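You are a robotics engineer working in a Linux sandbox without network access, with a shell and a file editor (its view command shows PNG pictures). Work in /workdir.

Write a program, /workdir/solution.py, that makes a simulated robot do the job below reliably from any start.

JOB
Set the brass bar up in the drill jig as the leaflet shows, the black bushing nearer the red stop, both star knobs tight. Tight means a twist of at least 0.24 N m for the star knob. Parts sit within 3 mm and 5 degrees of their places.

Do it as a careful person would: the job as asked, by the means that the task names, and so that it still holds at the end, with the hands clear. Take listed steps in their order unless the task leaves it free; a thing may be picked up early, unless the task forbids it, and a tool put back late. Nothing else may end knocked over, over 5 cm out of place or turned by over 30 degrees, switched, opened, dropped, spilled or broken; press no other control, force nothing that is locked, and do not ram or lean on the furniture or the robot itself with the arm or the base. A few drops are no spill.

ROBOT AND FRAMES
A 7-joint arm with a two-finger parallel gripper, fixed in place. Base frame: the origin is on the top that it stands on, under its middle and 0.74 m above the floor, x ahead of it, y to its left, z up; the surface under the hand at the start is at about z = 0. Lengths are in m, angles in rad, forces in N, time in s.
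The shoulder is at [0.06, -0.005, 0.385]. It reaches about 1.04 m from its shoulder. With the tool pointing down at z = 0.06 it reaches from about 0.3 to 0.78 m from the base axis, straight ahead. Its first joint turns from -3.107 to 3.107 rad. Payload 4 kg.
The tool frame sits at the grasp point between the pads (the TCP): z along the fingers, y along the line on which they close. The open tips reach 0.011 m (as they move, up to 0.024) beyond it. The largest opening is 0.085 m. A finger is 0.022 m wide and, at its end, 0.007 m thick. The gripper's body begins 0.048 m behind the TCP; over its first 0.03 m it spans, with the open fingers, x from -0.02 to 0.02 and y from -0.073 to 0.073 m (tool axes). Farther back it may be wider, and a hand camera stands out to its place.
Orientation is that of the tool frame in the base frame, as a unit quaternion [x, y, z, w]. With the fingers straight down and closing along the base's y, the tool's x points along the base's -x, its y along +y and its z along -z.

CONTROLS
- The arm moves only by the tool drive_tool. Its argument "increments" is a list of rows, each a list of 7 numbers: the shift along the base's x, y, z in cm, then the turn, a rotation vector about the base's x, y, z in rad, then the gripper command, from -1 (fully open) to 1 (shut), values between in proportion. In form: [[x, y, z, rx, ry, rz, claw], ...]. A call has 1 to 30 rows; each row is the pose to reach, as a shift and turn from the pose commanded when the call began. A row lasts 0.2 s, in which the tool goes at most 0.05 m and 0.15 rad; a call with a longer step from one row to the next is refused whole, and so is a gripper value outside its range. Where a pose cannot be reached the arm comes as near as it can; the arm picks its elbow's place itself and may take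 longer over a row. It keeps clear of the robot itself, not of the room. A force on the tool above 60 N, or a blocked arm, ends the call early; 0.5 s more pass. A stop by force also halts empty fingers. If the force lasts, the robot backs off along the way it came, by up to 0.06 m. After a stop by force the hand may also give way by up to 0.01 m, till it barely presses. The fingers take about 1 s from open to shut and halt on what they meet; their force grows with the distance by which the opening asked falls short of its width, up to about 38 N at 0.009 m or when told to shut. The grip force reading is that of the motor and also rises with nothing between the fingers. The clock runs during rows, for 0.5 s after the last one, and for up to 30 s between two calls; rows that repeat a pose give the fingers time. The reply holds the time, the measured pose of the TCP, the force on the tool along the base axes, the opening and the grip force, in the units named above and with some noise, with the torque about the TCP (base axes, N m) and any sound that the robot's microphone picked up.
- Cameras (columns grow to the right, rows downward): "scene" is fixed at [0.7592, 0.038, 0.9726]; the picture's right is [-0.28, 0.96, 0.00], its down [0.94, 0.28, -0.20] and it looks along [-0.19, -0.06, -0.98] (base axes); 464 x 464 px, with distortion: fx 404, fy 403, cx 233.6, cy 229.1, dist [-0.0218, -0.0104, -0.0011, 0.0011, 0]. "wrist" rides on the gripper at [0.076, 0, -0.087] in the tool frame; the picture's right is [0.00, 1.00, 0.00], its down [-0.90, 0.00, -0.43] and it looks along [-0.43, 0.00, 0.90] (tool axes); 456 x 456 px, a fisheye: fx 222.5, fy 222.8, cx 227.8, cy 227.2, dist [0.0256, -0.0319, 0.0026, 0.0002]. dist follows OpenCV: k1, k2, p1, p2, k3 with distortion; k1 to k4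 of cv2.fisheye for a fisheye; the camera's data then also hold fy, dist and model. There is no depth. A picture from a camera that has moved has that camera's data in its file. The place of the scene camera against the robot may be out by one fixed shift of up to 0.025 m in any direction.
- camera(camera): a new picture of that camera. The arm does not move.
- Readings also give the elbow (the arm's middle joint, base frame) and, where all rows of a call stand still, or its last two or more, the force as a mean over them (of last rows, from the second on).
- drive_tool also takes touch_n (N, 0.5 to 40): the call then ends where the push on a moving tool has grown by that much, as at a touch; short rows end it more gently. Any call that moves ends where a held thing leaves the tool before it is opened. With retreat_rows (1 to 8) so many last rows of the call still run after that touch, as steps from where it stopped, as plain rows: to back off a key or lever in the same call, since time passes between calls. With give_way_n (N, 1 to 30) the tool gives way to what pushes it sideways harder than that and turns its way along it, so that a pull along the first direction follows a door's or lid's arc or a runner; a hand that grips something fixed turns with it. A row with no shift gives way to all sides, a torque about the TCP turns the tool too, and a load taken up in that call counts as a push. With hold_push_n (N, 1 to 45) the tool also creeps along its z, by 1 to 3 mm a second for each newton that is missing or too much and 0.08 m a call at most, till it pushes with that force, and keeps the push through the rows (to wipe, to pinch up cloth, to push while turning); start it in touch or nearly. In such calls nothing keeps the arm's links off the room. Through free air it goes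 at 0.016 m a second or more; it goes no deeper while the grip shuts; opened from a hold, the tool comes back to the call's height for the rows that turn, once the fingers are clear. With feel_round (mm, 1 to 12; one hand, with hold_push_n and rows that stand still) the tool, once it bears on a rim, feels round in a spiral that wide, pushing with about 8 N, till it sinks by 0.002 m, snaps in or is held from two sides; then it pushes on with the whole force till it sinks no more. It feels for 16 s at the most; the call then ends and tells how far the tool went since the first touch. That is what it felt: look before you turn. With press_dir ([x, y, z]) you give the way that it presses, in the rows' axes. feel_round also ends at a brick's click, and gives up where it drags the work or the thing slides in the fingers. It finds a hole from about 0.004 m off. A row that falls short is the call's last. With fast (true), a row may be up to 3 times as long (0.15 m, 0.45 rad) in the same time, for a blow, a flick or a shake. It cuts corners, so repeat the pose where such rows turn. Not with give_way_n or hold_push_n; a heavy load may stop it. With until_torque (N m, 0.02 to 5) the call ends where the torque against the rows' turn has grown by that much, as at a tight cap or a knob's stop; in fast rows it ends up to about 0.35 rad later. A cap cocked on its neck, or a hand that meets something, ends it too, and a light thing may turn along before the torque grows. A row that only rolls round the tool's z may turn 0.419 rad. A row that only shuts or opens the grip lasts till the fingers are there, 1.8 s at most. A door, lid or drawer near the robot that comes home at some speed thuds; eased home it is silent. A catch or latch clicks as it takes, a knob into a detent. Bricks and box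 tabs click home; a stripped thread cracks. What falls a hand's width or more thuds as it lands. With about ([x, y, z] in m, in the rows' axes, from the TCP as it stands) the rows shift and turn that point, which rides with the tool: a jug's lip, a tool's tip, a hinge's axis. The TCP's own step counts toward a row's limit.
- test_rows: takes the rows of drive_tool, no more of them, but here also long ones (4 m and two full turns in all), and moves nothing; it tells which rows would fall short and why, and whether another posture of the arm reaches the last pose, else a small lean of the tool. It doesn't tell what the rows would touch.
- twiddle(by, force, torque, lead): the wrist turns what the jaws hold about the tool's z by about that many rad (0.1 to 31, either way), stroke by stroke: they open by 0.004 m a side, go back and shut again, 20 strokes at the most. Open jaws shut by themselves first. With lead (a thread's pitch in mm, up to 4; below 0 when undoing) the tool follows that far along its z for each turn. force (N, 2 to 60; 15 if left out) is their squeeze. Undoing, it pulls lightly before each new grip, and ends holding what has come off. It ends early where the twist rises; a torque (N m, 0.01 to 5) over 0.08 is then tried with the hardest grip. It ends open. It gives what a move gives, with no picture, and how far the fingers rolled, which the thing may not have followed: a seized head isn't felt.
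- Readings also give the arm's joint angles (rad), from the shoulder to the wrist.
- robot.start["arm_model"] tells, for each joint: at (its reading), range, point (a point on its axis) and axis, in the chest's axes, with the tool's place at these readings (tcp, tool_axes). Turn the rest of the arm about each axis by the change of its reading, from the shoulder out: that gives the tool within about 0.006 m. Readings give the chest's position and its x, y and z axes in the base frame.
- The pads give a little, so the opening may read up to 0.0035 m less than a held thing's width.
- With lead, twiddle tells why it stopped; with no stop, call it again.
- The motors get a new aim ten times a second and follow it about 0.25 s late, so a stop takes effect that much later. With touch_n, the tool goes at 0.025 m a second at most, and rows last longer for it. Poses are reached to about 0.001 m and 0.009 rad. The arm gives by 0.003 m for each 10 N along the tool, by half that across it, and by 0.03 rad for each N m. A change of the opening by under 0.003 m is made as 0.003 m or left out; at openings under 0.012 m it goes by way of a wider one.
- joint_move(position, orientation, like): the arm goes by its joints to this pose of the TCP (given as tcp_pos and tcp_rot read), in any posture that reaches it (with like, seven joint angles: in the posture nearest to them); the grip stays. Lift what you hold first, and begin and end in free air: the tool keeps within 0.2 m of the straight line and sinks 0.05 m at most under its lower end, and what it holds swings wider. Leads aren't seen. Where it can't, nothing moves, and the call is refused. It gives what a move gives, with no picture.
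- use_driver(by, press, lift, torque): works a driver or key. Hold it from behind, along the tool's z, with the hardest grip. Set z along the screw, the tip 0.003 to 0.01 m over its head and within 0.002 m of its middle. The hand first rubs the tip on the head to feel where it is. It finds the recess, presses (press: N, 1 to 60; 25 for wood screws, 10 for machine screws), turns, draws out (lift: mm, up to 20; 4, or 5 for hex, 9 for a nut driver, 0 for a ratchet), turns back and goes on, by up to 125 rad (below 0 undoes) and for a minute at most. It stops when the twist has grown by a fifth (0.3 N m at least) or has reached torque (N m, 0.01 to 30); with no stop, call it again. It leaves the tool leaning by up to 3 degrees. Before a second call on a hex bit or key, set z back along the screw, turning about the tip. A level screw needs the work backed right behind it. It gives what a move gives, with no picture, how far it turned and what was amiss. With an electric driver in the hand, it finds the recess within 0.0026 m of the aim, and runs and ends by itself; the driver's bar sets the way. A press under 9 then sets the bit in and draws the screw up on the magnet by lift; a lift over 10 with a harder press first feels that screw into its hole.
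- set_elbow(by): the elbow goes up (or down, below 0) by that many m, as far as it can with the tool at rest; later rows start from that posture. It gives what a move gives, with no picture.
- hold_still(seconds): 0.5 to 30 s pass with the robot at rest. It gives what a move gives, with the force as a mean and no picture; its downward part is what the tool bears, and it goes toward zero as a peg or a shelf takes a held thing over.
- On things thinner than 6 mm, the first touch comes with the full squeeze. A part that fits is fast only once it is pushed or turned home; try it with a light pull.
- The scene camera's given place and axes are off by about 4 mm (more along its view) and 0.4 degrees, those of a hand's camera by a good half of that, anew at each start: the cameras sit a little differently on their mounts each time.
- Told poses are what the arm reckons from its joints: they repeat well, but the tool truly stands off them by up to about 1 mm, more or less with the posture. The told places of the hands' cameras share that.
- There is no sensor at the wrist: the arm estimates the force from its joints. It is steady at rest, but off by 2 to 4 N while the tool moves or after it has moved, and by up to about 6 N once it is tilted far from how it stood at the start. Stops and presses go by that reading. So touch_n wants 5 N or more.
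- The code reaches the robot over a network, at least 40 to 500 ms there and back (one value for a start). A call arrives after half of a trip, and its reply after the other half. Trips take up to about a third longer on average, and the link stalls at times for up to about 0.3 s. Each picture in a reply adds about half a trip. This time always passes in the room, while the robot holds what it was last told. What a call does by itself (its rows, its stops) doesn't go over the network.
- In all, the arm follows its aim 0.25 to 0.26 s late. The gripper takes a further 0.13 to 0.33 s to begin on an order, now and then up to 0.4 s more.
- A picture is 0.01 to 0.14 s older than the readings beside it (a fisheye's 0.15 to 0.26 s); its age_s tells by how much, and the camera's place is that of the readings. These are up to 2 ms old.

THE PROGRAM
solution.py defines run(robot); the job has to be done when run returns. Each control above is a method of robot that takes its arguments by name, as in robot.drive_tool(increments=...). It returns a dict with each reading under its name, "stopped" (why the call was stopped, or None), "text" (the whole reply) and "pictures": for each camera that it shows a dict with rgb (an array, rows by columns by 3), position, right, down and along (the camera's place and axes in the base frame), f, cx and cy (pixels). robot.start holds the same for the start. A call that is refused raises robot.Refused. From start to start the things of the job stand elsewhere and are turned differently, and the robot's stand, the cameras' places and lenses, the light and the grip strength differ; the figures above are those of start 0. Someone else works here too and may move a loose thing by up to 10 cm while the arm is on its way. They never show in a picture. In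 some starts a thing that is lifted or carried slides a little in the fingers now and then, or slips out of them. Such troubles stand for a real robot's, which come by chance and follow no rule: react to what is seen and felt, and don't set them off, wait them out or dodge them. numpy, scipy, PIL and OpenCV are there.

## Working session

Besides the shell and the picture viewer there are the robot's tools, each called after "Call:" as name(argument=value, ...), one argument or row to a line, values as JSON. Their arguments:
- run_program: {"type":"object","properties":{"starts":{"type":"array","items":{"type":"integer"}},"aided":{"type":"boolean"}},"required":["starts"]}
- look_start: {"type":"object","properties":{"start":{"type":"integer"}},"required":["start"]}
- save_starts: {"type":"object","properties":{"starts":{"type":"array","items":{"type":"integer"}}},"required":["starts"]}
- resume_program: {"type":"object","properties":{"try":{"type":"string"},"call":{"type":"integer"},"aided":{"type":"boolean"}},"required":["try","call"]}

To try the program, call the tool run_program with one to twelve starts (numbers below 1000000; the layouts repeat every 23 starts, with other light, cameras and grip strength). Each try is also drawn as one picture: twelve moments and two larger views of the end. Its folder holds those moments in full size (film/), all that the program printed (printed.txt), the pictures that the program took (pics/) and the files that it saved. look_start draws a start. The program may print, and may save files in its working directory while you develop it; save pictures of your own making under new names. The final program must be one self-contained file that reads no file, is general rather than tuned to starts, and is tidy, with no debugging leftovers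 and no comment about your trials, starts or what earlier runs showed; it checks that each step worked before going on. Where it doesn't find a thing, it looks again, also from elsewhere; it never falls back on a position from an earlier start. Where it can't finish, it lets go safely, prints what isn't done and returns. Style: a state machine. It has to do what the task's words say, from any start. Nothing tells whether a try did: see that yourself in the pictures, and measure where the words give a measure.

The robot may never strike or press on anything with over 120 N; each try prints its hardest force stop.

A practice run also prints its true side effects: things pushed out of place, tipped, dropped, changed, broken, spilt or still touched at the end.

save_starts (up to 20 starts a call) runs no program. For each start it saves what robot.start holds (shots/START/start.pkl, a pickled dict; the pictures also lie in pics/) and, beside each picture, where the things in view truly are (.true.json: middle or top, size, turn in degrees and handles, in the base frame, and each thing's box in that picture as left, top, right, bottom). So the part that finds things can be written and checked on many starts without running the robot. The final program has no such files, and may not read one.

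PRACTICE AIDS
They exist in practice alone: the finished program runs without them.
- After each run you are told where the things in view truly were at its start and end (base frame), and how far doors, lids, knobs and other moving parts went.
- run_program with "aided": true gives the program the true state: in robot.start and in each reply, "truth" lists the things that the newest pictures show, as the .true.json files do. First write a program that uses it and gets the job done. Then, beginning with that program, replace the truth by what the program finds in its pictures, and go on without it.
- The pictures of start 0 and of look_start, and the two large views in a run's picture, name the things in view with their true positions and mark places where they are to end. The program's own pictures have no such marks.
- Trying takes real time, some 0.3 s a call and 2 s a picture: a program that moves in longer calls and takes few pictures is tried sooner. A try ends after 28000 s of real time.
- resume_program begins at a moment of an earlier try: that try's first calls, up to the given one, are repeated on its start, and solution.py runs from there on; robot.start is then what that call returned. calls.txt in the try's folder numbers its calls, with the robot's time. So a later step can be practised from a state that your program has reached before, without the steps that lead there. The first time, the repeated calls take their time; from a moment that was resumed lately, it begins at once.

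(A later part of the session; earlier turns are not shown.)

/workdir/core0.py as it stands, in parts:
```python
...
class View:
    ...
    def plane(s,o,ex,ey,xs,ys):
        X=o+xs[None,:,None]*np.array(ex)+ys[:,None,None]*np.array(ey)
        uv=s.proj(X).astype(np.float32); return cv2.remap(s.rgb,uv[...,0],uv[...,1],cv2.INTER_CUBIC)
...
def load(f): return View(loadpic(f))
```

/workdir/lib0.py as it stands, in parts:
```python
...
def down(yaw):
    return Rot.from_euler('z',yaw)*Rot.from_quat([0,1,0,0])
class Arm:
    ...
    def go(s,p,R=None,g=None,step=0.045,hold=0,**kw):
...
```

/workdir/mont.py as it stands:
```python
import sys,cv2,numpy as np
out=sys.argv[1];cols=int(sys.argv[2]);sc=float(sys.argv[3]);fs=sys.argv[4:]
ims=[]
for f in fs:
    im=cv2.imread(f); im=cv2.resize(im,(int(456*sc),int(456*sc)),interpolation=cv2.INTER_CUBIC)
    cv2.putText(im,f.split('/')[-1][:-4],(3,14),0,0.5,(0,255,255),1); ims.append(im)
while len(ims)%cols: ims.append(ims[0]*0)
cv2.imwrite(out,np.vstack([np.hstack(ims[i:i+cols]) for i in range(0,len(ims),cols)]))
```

View /workdir/v/a.png

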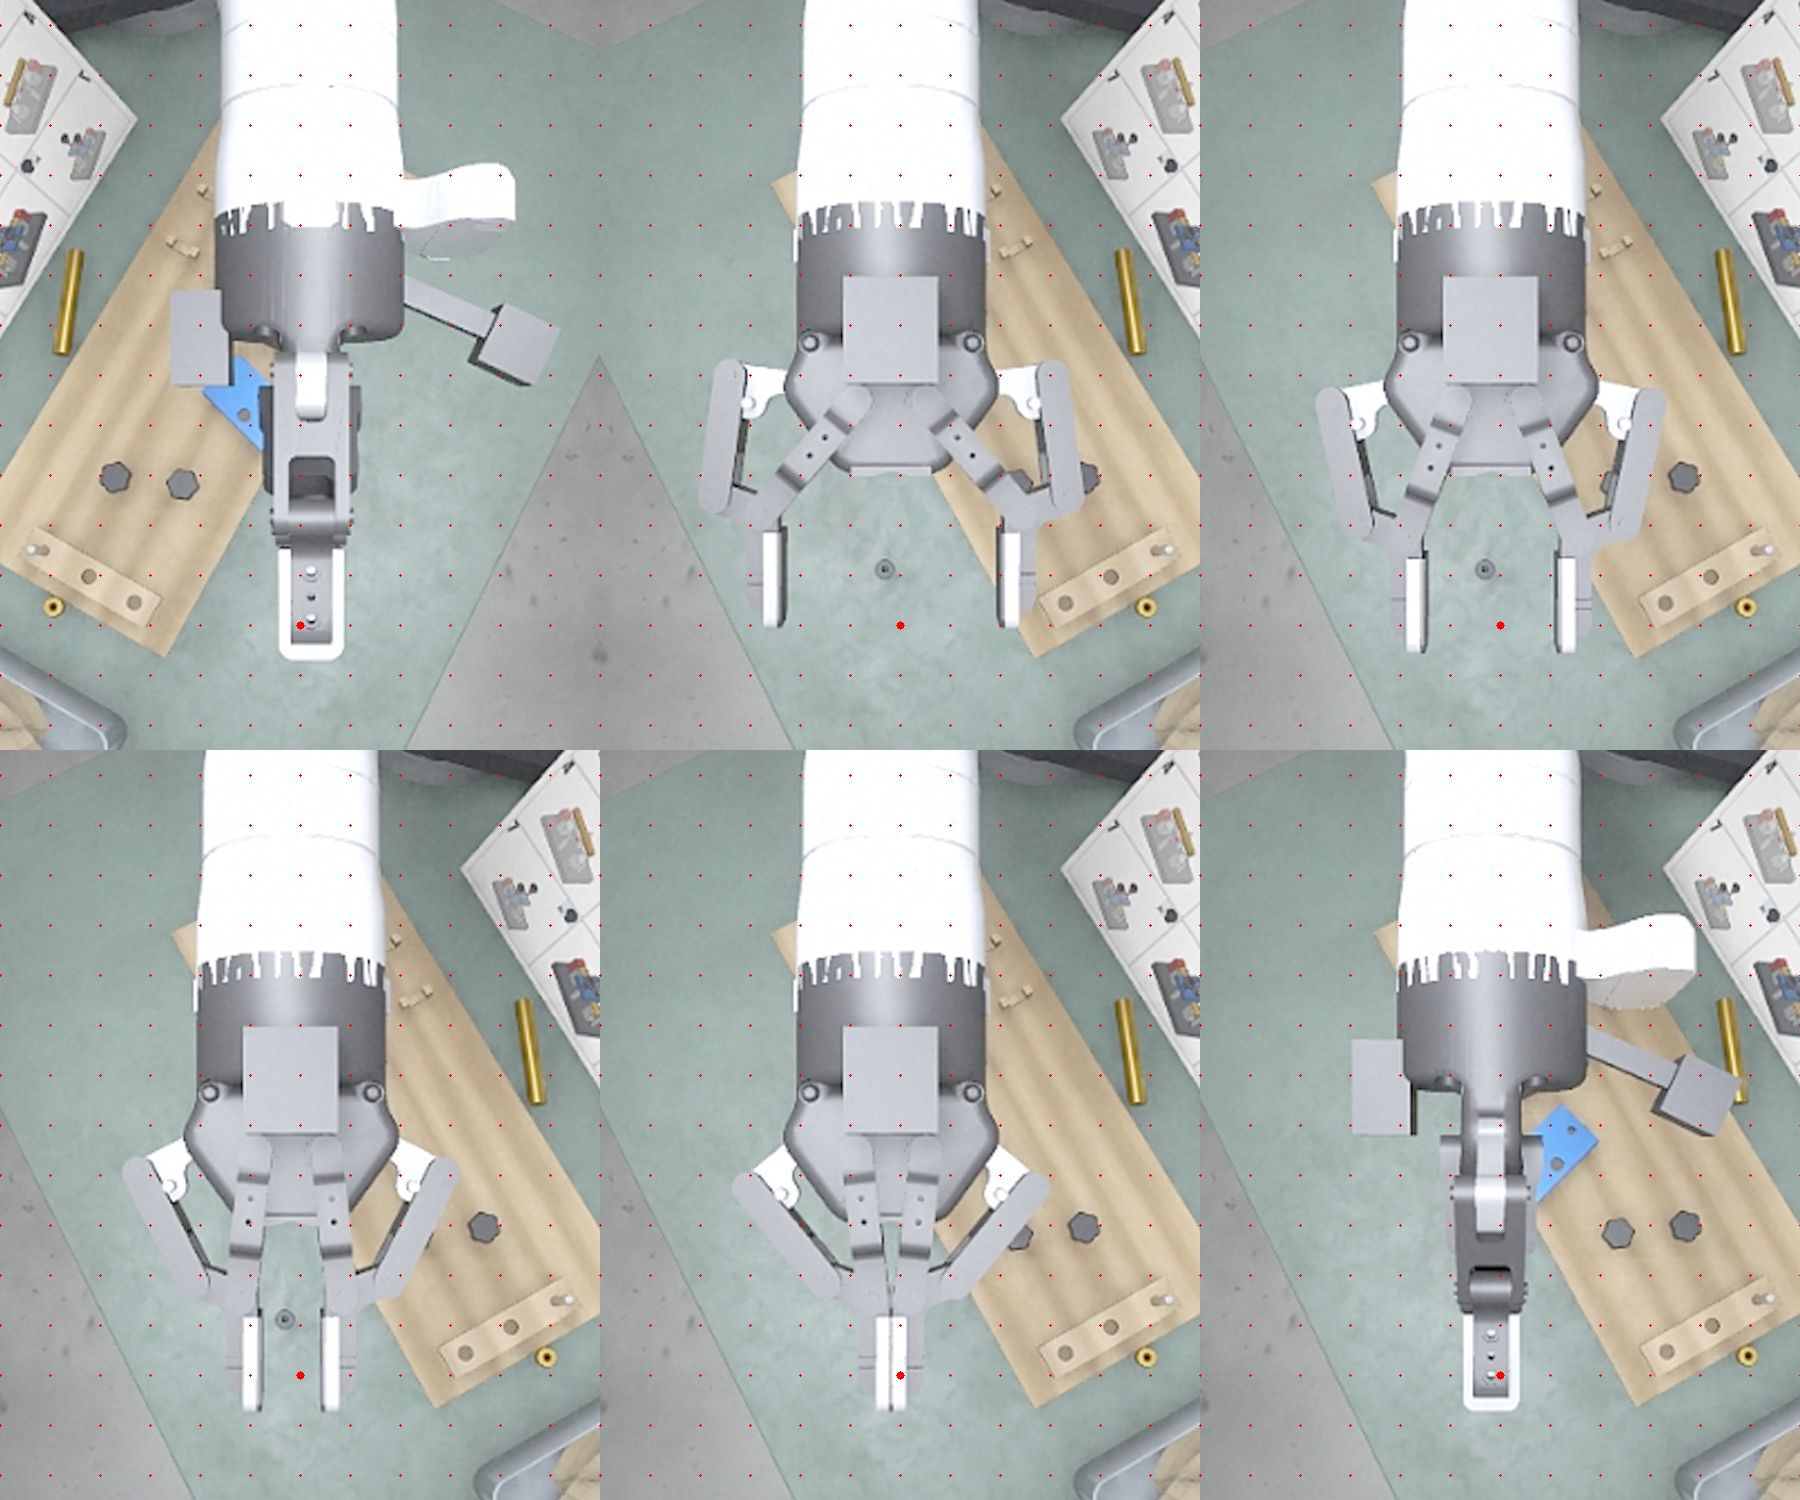

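```bash
cd /workdir; cat > kin0.py <<'E'
class Kin:
    def __init__(s,start):
        m=start['arm_model']; C=np.array(start['chest axes']).T; o=np.array(start['chest position'])
        s.q0=np.array(m['at']); s.lim=np.array(m['range']); s.pt=np.array(m['point'])@C.T+o
        s.ax=np.array(m['axis'])@C.T; s.ax/=np.linalg.norm(s.ax,axis=1,keepdims=True)
        s.tcp=C@m['tcp']+o; s.R0=Rot.from_matrix(C@np.array(m['tool_axes']).T).as_matrix()
    def fk(s,q):
        R=np.eye(3);t=np.zeros(3);P=[];A=[]
        E=Rot.from_rotvec(s.ax*(q-s.q0)[:,None]).as_matrix()
        for i in range(7):
            P.append(R@s.pt[i]+t);A.append(R@s.ax[i])
            t=t+R@(s.pt[i]-E[i]@s.pt[i]);R=R@E[i]
        return R@s.tcp+t,R@s.R0,np.array(P),np.array(A)
    def ik(s,p,R,q):
        q=np.array(q,float)
        for it in range(80):
            t,M,P,A=s.fk(q); e=np.r_[p-t,0.3*Rot.from_matrix(R@M.T).as_rotvec()]
            J=np.r_[np.cross(A,t-P).T,0.3*A.T]
            e=np.r_[e,-0.03*q[2]];J=np.r_[J,[[0,0,0.03,0,0,0,0]]]
            dq=np.linalg.solve(J.T@J+1e-4*np.eye(7),J.T@e); dq*=min(1,0.4/np.abs(dq).max())
            q=np.clip(q+dq,s.lim[:,0],s.lim[:,1])
            if np.abs(dq).max()<1e-4: break
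        return q,np.linalg.norm(e[:6])
E
cat lib0.py kin0.py > solution.py; cat >> solution.py <<'E'
def run(robot):
    a=Arm(robot); k=Kin(robot.start)
    def rep(tag,r):
        q=np.array(r['joint angles']); t,M,_,_=k.fk(q)
        print(tag,r['time'],r['stopped'],'q',q,'perr',np.round(1000*(r['tcp_pos']-a.p),1),'rerr',np.round((Rot.from_quat(r['tcp_rot'])*a.R.inv()).as_rotvec(),4),'fk',np.round(1000*(t-r['tcp_pos']),1),'F',r['wrist_force'])
    def jm(p,R,q7=0):
        p=np.array(p); q,e=k.ik(p,R.as_matrix(),[np.arctan2(p[1],p[0]),0.6,0,1.5,0,1.0,q7])
        print('ik',np.round(q,3),round(e,4))
        try:
            r=robot.joint_move(position=list(p),orientation=list(R.as_quat()),like=list(q)); a.p=p;a.R=R; rep('jm',r); return r
        except robot.Refused as ex: print('refused',ex)
    def tilt(az,t): return Rot.from_rotvec(np.radians(t)*np.array([np.sin(az),-np.cos(az),0]))
    r=jm([0.28,-0.343,0.2],down(np.pi/2)); print(r['text'])
    rep('down',a.go([0.28,-0.343,0.13],hold=2))
    rep('still',a.go([0.28,-0.343,0.13],hold=2))
    rep('small',a.go([0.281,-0.343,0.13],hold=2))
    rep('small',a.go([0.281,-0.3435,0.13],hold=2))
    rep('small',a.go([0.281,-0.3435,0.129],hold=2))
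    rep('up',a.go([0.28,-0.343,0.2],hold=2))
    rep('roll',a.go(a.p,down(0),hold=2))
    jm([0.28,-0.343,0.2],down(np.pi))
    jm([0.28,-0.343,0.2],down(0))
    az=np.arctan2(-0.483,0.733)
    jm([0.70,-0.46,0.14],tilt(az,35)*down(az))
    rep('far',a.go([0.733,-0.483,0.06],hold=2))
    rep('up',a.go([0.70,-0.46,0.2],hold=2))
    jm([0.4,-0.3,0.2],down(az))
    az=-1.1
    jm([0.17,-0.26,0.15],tilt(az,-20)*down(az+np.pi))
    jm([0.19,-0.1,0.12],tilt(-0.5,-35)*down(-0.5+np.pi))
    rep('near',a.go([0.14,-0.07,0.04],hold=2))
    robot.camera(camera='scene');robot.camera(camera='wrist')
    rep('up',a.go([0.22,-0.14,0.14],hold=2))
    jm([0.3,-0.3,0.2],down(az))
    jm([0.2,-0.12,0.12],tilt(-0.5,-35)*down(-0.5))
    rep('near',a.go([0.14,-0.07,0.04],hold=2))
    robot.camera(camera='scene');robot.camera(camera='wrist')
E
```

```text
(no output)
```

Call:
run_program(
  starts=[10],
)

```text
start 10: the program ran to its end; ended at 118 s after 25 calls; force stops 0; side effects: none; picture: runs/007_start10/film.png
truly, at the start (base frame, m): vee block middle [0.081, -0.262, 0.015], turned -97.0 degrees; vee block middle [0.143, -0.361, 0.021], turned -158.0 degrees; stop pin middle [0.675, -0.26, 0.034], turned 0.0 degrees; brass bar middle [0.241, -0.136, 0.01], turned -11.0 degrees; bushing plate middle [0.47, -0.372, 0.011], turned -99.0 degrees; black drill bushing middle [0.558, -0.537, 0.011], turned -166.0 degrees; gold drill bushing middle [0.733, -0.483, 0.011], turned -112.0 degrees; star knob middle [0.72, -0.318, 0.013], turned 146.0 degrees; star knob middle [0.59, -0.484, 0.013], turned -135.0 degrees; jig kit board middle [0.41, -0.3, 0.011], turned 0.0 degrees; jig base middle [0.28, -0.343, 0.045], turned 0.0 degrees; drill jig leaflet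 middle [0.426, 0.01, 0.133], turned 0.0 degrees
truly, at the end (base frame, m): vee block middle [0.081, -0.262, 0.015], turned -97.0 degrees; vee block middle [0.143, -0.361, 0.021], turned -158.0 degrees; stop pin middle [0.675, -0.26, 0.034], turned 0.0 degrees; brass bar middle [0.241, -0.136, 0.01], turned -11.0 degrees; bushing plate middle [0.47, -0.372, 0.011], turned -99.0 degrees; black drill bushing middle [0.558, -0.537, 0.011], turned -166.0 degrees; gold drill bushing middle [0.733, -0.483, 0.011], turned -112.0 degrees; star knob middle [0.72, -0.318, 0.013], turned 146.0 degrees; star knob middle [0.59, -0.484, 0.013], turned -135.0 degrees; drill jig leaflet middle [0.426, 0.019, 0.133], turned -2.0 degrees; jig base middle [0.28, -0.343, 0.045], turned 0.0 degrees; jig kit board middle [0.41, -0.3, 0.011], turned 0.0 degrees; mower starter handle middle [0.456, 0.181, 0.029], slid to -0.0 (shut 0.0, open 0.45)
truly, parts that move: mower starter handle slides from 0 (shut) to 450 (open) mm: -0 at the start, -0 to -0 on the way, -0 at the end
   0.692  1.004] 0.0
jm 26.8 None q [-1.009  0.515 -0.01   1.93   0.012  0.7    0.995] perr [ 0.   0.2 -0.1] rerr [0.002 0.006 0.002] fk [ 0.2 -0.5  0.8] F [-0.8, -0.5, -0.5]
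ik [-1.004  0.514  0.     1.935 -0.     0.693 -2.138] 0.0
jm 36.7 None q [-1.021  0.511 -0.023  1.939  0.016  0.688 -2.149] perr [0.  0.4 0. ] rerr [-0.004 -0.002  0.006] fk [-0.2  0.   0.6] F [-0.3, -0.6, 1.9]
ik [-0.654  1.059 -0.037  1.193 -0.014  0.28   3.054] 0.0488
jm 52.5 None q [-0.709  1.068 -0.152  1.187  0.278  0.291  2.99 ] perr [ 0.3 -0.1 -0.6] rerr [ 0.0024 -0.001  -0.0057] fk [0.  0.2 0.6] F [-0.2, 0.7, 0.7]
far 54.0 None q [-0.742  1.299 -0.278  0.948  0.553  0.335  2.833] perr [-0.8 -0.1 -0.2] rerr [-0.0001  0.0017 -0.0028] fk [-0.   0.6  0.2] F [0.4, 2.2, 0.7]
up 55.9 None q [-0.808  1.005 -0.372  1.164  0.604  0.443  2.78 ] perr [-0.3  0.   0. ] rerr [-0.0001  0.0017 -0.0028] fk [ 0.  -0.5  0.6] F [1.5, -1.1, -0.3]
ik [-0.726  0.59   0.     1.779 -0.     0.772 -2.998] 0.0
jm 73.3 None q [-0.677  0.59   0.07   1.778 -0.052  0.778 -2.953] perr [ 0.2 -0.1 -0.4] rerr [-0.0008  0.0044 -0.0014] fk [-0.2  0.1  0.6] F [0.5, 0.4, 1.8]
ik [-1.155  0.637  0.     2.051  0.026  0.803  0.033] 0.0
jm 82.9 None q [-1.150e+00  6.370e-01  2.000e-03  2.049e+00  2.800e-02  8.060e-01
  3.100e-02] perr [ 0.2 -0.4 -0.2] rerr [0.0009 0.0038 0.0023] fk [-0.   0.3  0.5] F [1.6, 0.2, 0.2]
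ik [-0.579  0.778  0.     2.219  0.066  0.754  0.016] 0.0
jm 85.2 None q [-0.571  0.777  0.009  2.222  0.059  0.75   0.019] perr [-0.1  0.3 -0.1] rerr [-0.0033  0.0002 -0.0012] fk [ 0.1 -0.2 -0.1] F [0.3, -1.8, 1.3]
near 86.5 None q [-0.564  1.028  0.028  2.36   0.07   0.363  0.009] perr [ 1.5 -0.6  3.2] rerr [-0.0021 -0.0001 -0.0036] fk [ 0.1 -0.   0.4] F [-0.8, -0.7, 2.6]
up 88.9 None q [-0.604  0.744  0.024  2.061  0.07   0.941  0.066] perr [ 1.7 -0.6  3.7] rerr [-0.0026 -0.002  -0.0038] fk [ 0.4 -0.2 -0.2] F [0.3, -1.1, 1.4]
ik [-0.9    0.476 -0.     2.011 -0.     0.654  2.941] 0.0
jm 98.0 None q [-0.925  0.478 -0.035  2.009  0.028  0.656  2.913] perr [-0.1  0.  -0.1] rerr [-0.0007  0.0028 -0.0011] fk [0.  0.  0.2] F [-1.2, -0.3, 1.2]
ik [-0.606  0.788  0.006  2.156  0.083  0.807 -3.054] 0.0156
jm 115.6 None q [-0.417  0.794  0.269  2.168 -0.136  0.808 -2.85 ] perr [0.1 0.  0.1] rerr [-0.0012 -0.0069 -0.0023] fk [-0.1  0.3  0.4] F [0.7, -1.5, 0.1]
near 116.9 None q [-0.419  1.038  0.22   2.358 -0.358  0.4   -2.676] perr [ 1.9 -2.2  3.4] rerr [ 0.0019  0.0028 -0.0002] fk [0.2 0.  0.4] F [-0.5, -1.6, 1.4]
```

```bash
cd /workdir; cat $(ls -d runs/* | tail -1)/printed.txt
```

```text
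ik [-1.004  0.514  0.     1.935 -0.     0.692 -0.567] 0.0
jm 6.1 None q [-1.009  0.513 -0.009  1.937  0.012  0.691 -0.581] perr [-0.2  0.1  0.1] rerr [-0.0042  0.0014  0.    ] fk [-0.5 -0.  -0. ] F [0.5, -1.1, 1.0]
time: 6.1
tcp_pos: [0.2798, -0.3429, 0.2001]
tcp_rot: [-0.707, 0.707, -0.001, -0.002]
wrist_force: [0.5, -1.1, 1.0]
ft_torque: [-0.04, 0.16, 0.09]
gripper_width: 0.0851
grip_force: 0.1
joint angles: [-1.009, 0.513, -0.009, 1.937, 0.012, 0.691, -0.581]
elbow: [0.165, -0.1768, 0.752]
chest position: [0.0, 0.0001, 0.385]
chest axes: [[1.0, 0.0, 0.0], [0.0, 1.0, 0.0], [0.0, 0.0, 1.0]]
down 7.6 None q [-1.     0.661  0.002  1.988  0.005  0.49  -0.574] perr [-0.2 -0.3  0.1] rerr [-0.0014  0.0014  0.    ] fk [ 0.2 -0.   0.6] F [-0.3, 1.6, 1.2]
still 8.9 None q [-1.     0.661  0.002  1.988  0.005  0.49  -0.574] perr [-0.2 -0.3  0.3] rerr [-0.0042  0.0014  0.    ] fk [ 0.2 -0.   0.4] F [-0.2, 1.6, 1.2]
small 10.2 None q [-0.998  0.661  0.002  1.988  0.005  0.49  -0.576] perr [-0.4  0.4  0.1] rerr [-0.0042  0.0014  0.    ] fk [ 0.1 -0.3  0.6] F [-0.1, 0.5, 1.9]
small 11.5 None q [-0.998  0.663  0.002  1.984  0.005  0.494 -0.576] perr [ 0.3  0.  -0.1] rerr [-0.0042  0.0014  0.    ] fk [-0.3  0.1  0.6] F [0.1, 0.3, 0.7]
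small 12.7 None q [-0.998  0.665  0.002  1.984  0.005  0.49  -0.576] perr [ 0.4 -0.1 -0.2] rerr [-0.0042  0.0014  0.    ] fk [ 0.  -0.4  0.9] F [0.9, -0.6, 0.3]
up 14.2 None q [-0.995  0.51   0.009  1.937 -0.002  0.691 -0.567] perr [-0.2  0.4  0.6] rerr [-0.0042  0.0014  0.    ] fk [ 0.3 -0.7  0.6] F [0.4, 2.1, 2.3]
roll 17.7 None q [-0.682  0.536  0.45   1.95  -0.339  0.728 -1.812] perr [0.1 0.4 0. ] rerr [-0.002  0.    -0.002] fk [-0.2 -0.   0.1] F [2.1, -0.4, 0.4]
ik [-1.004  0.514 -0.     1.935 -0.     0.692  1.004] 0.0
jm 26.8 None q [-1.009  0.515 -0.01   1.93   0.012  0.7    0.995] perr [ 0.   0.2 -0.1] rerr [0.002 0.006 0.002] fk [ 0.2 -0.5  0.8] F [-0.8, -0.5, -0.5]
ik [-1.004  0.514  0.     1.935 -0.     0.693 -2.138] 0.0
jm 36.7 None q [-1.021  0.511 -0.023  1.939  0.016  0.688 -2.149] perr [0.  0.4 0. ] rerr [-0.004 -0.002  0.006] fk [-0.2  0.   0.6] F [-0.3, -0.6, 1.9]
ik [-0.654  1.059 -0.037  1.193 -0.014  0.28   3.054] 0.0488
jm 52.5 None q [-0.709  1.068 -0.152  1.187  0.278  0.291  2.99 ] perr [ 0.3 -0.1 -0.6] rerr [ 0.0024 -0.001  -0.0057] fk [0.  0.2 0.6] F [-0.2, 0.7, 0.7]
far 54.0 None q [-0.742  1.299 -0.278  0.948  0.553  0.335  2.833] perr [-0.8 -0.1 -0.2] rerr [-0.0001  0.0017 -0.0028] fk [-0.   0.6  0.2] F [0.4, 2.2, 0.7]
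up 55.9 None q [-0.808  1.005 -0.372  1.164  0.604  0.443  2.78 ] perr [-0.3  0.   0. ] rerr [-0.0001  0.0017 -0.0028] fk [ 0.  -0.5  0.6] F [1.5, -1.1, -0.3]
ik [-0.726  0.59   0.     1.779 -0.     0.772 -2.998] 0.0
jm 73.3 None q [-0.677  0.59   0.07   1.778 -0.052  0.778 -2.953] perr [ 0.2 -0.1 -0.4] rerr [-0.0008  0.0044 -0.0014] fk [-0.2  0.1  0.6] F [0.5, 0.4, 1.8]
ik [-1.155  0.637  0.     2.051  0.026  0.803  0.033] 0.0
jm 82.9 None q [-1.150e+00  6.370e-01  2.000e-03  2.049e+00  2.800e-02  8.060e-01
  3.100e-02] perr [ 0.2 -0.4 -0.2] rerr [0.0009 0.0038 0.0023] fk [-0.   0.3  0.5] F [1.6, 0.2, 0.2]
ik [-0.579  0.778  0.     2.219  0.066  0.754  0.016] 0.0
jm 85.2 None q [-0.571  0.777  0.009  2.222  0.059  0.75   0.019] perr [-0.1  0.3 -0.1] rerr [-0.0033  0.0002 -0.0012] fk [ 0.1 -0.2 -0.1] F [0.3, -1.8, 1.3]
near 86.5 None q [-0.564  1.028  0.028  2.36   0.07   0.363  0.009] perr [ 1.5 -0.6  3.2] rerr [-0.0021 -0.0001 -0.0036] fk [ 0.1 -0.   0.4] F [-0.8, -0.7, 2.6]
up 88.9 None q [-0.604  0.744  0.024  2.061  0.07   0.941  0.066] perr [ 1.7 -0.6  3.7] rerr [-0.0026 -0.002  -0.0038] fk [ 0.4 -0.2 -0.2] F [0.3, -1.1, 1.4]
ik [-0.9    0.476 -0.     2.011 -0.     0.654  2.941] 0.0
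jm 98.0 None q [-0.925  0.478 -0.035  2.009  0.028  0.656  2.913] perr [-0.1  0.  -0.1] rerr [-0.0007  0.0028 -0.0011] fk [0.  0.  0.2] F [-1.2, -0.3, 1.2]
ik [-0.606  0.788  0.006  2.156  0.083  0.807 -3.054] 0.0156
jm 115.6 None q [-0.417  0.794  0.269  2.168 -0.136  0.808 -2.85 ] perr [0.1 0.  0.1] rerr [-0.0012 -0.0069 -0.0023] fk [-0.1  0.3  0.4] F [0.7, -1.5, 0.1]
near 116.9 None q [-0.419  1.038  0.22   2.358 -0.358  0.4   -2.676] perr [ 1.9 -2.2  3.4] rerr [ 0.0019  0.0028 -0.0002] fk [0.2 0.  0.4] F [-0.5, -1.6, 1.4]
```

```bash
cd /workdir; F=($(ls runs/007_start10/pics/*.png)); python3 mont.py v/a.png 2 1.7 ${F[@]:2:4}; python3 - <<'E'
from core0 import *
import pickle
ims=[]
for s,z in ((4,0.1),(20,0.1),(22,0.1),(16,0.1),(6,0.1),(11,0.1)):
    v=View(pickle.load(open(f'shots/{s}/start.pkl','rb'))['pictures']['scene'])
    xs=np.arange(-0.25,0.25,0.001)
    im=v.plane(np.array([0,0,z]),[1,0,0],[0,-1,0],xs,xs)[:,:,::-1].copy(); im=(255*(im/255.)**0.6).astype(np.uint8)
    for x in range(0,500,50):
        for y in range(0,500,50): cv2.circle(im,(x,y),4 if x==y==250 else 2,(0,0,255),-1)
    ims.append(im)
cv2.imwrite('v/b.png',np.vstack([np.hstack(ims[:3]),np.hstack(ims[3:])]))
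E
```

```text
(no output)
```

View /workdir/v/a.png

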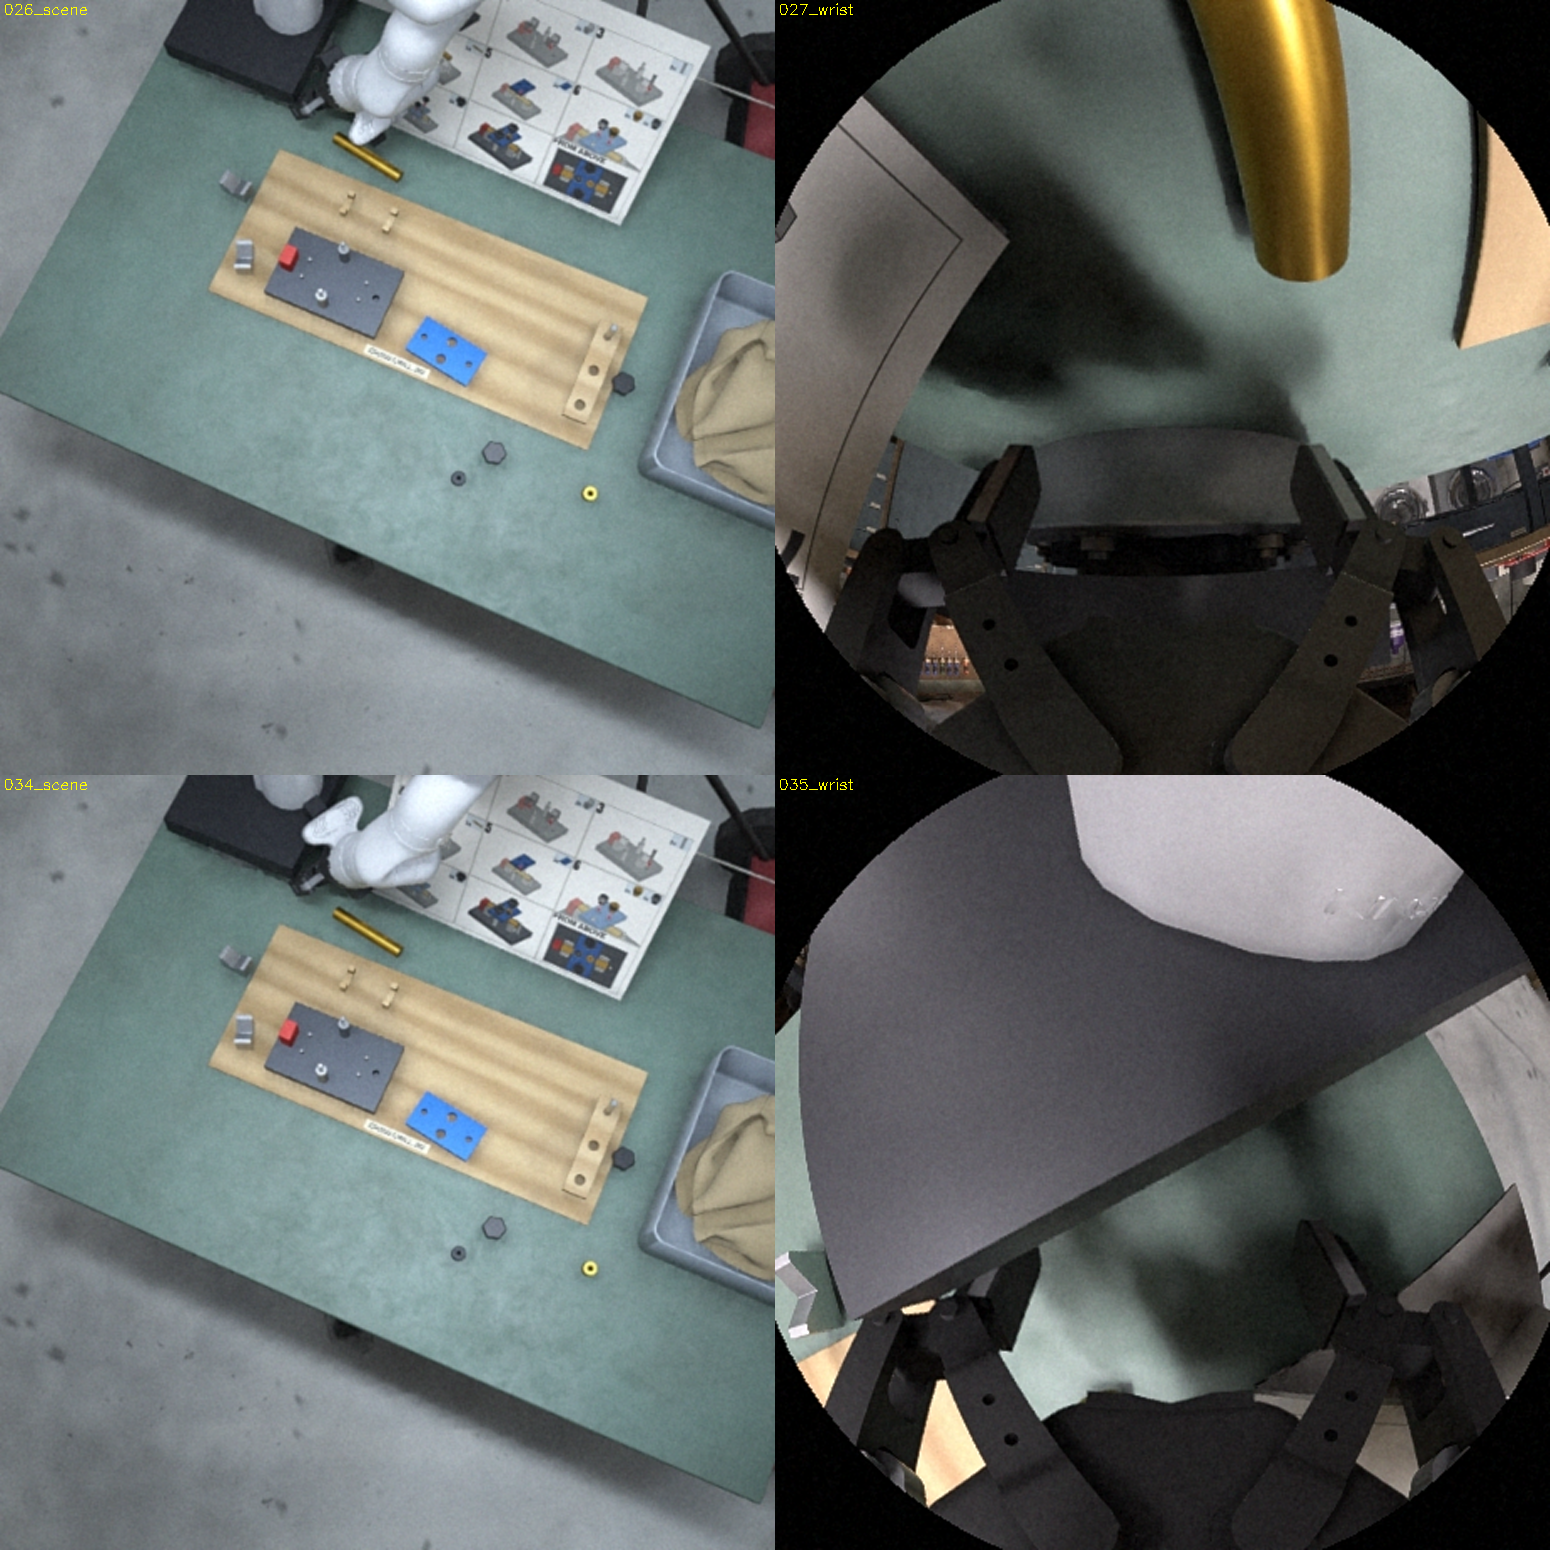

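View /workdir/v/b.png

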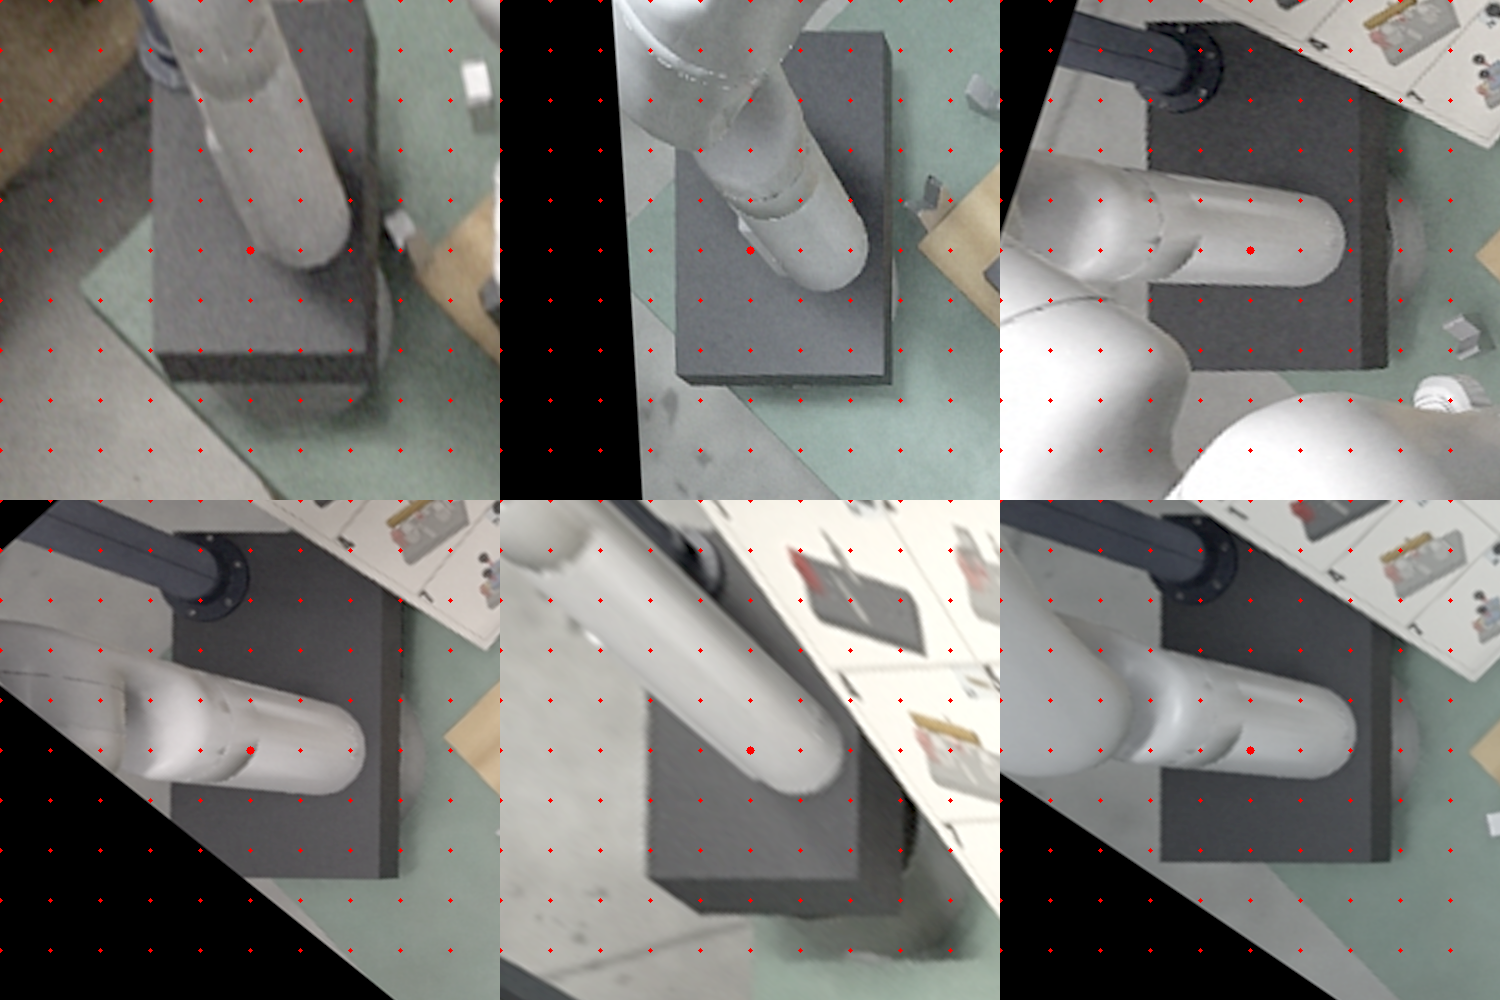

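```bash
cd /workdir; cat > rect.py <<'E'
from core0 import *
def rect(v,o,ex,ey,hx,hy,res,grid=0.01):
    xs=np.arange(-hx,hx,res); ys=np.arange(-hy,hy,res)
    im=v.plane(np.array(o,float),np.array(ex,float),-np.array(ey,float),xs,ys)[:,:,::-1].copy(); im=(255*(im/255.)**0.7).astype(np.uint8)
    for x in np.arange(-int(hx/grid),int(hx/grid)+1)*grid:
        for y in np.arange(-int(hy/grid),int(hy/grid)+1)*grid:
            cv2.circle(im,(int(round((x+hx)/res)),int(round((y+hy)/res))),3 if abs(x)+abs(y)<1e-6 else 1,(0,0,255),-1)
    return im
E
python3 - <<'E'
from rect import *
L=lambda n: load(f'runs/005_start10/pics/{n:03d}_wrist.png')
a=rect(L(2),[0.28,-0.343,0.022],[1,0,0],[0,1,0],0.1,0.07,0.0002)
b=rect(L(14),[0.28,-0.343,0.022],[1,0,0],[0,1,0],0.1,0.07,0.0002)
c=rect(L(11),[0.28,-0.343-0.038,0.05],[1,0,0],[0,0,1],0.1,0.07,0.0002)
d=rect(L(11),[0.28,-0.343-0.015,0.05],[1,0,0],[0,0,1],0.1,0.07,0.0002)
cv2.imwrite('v/a.png',np.vstack([np.hstack([a,b]),np.hstack([c,d])]))
E
```

```text
(no output)
```

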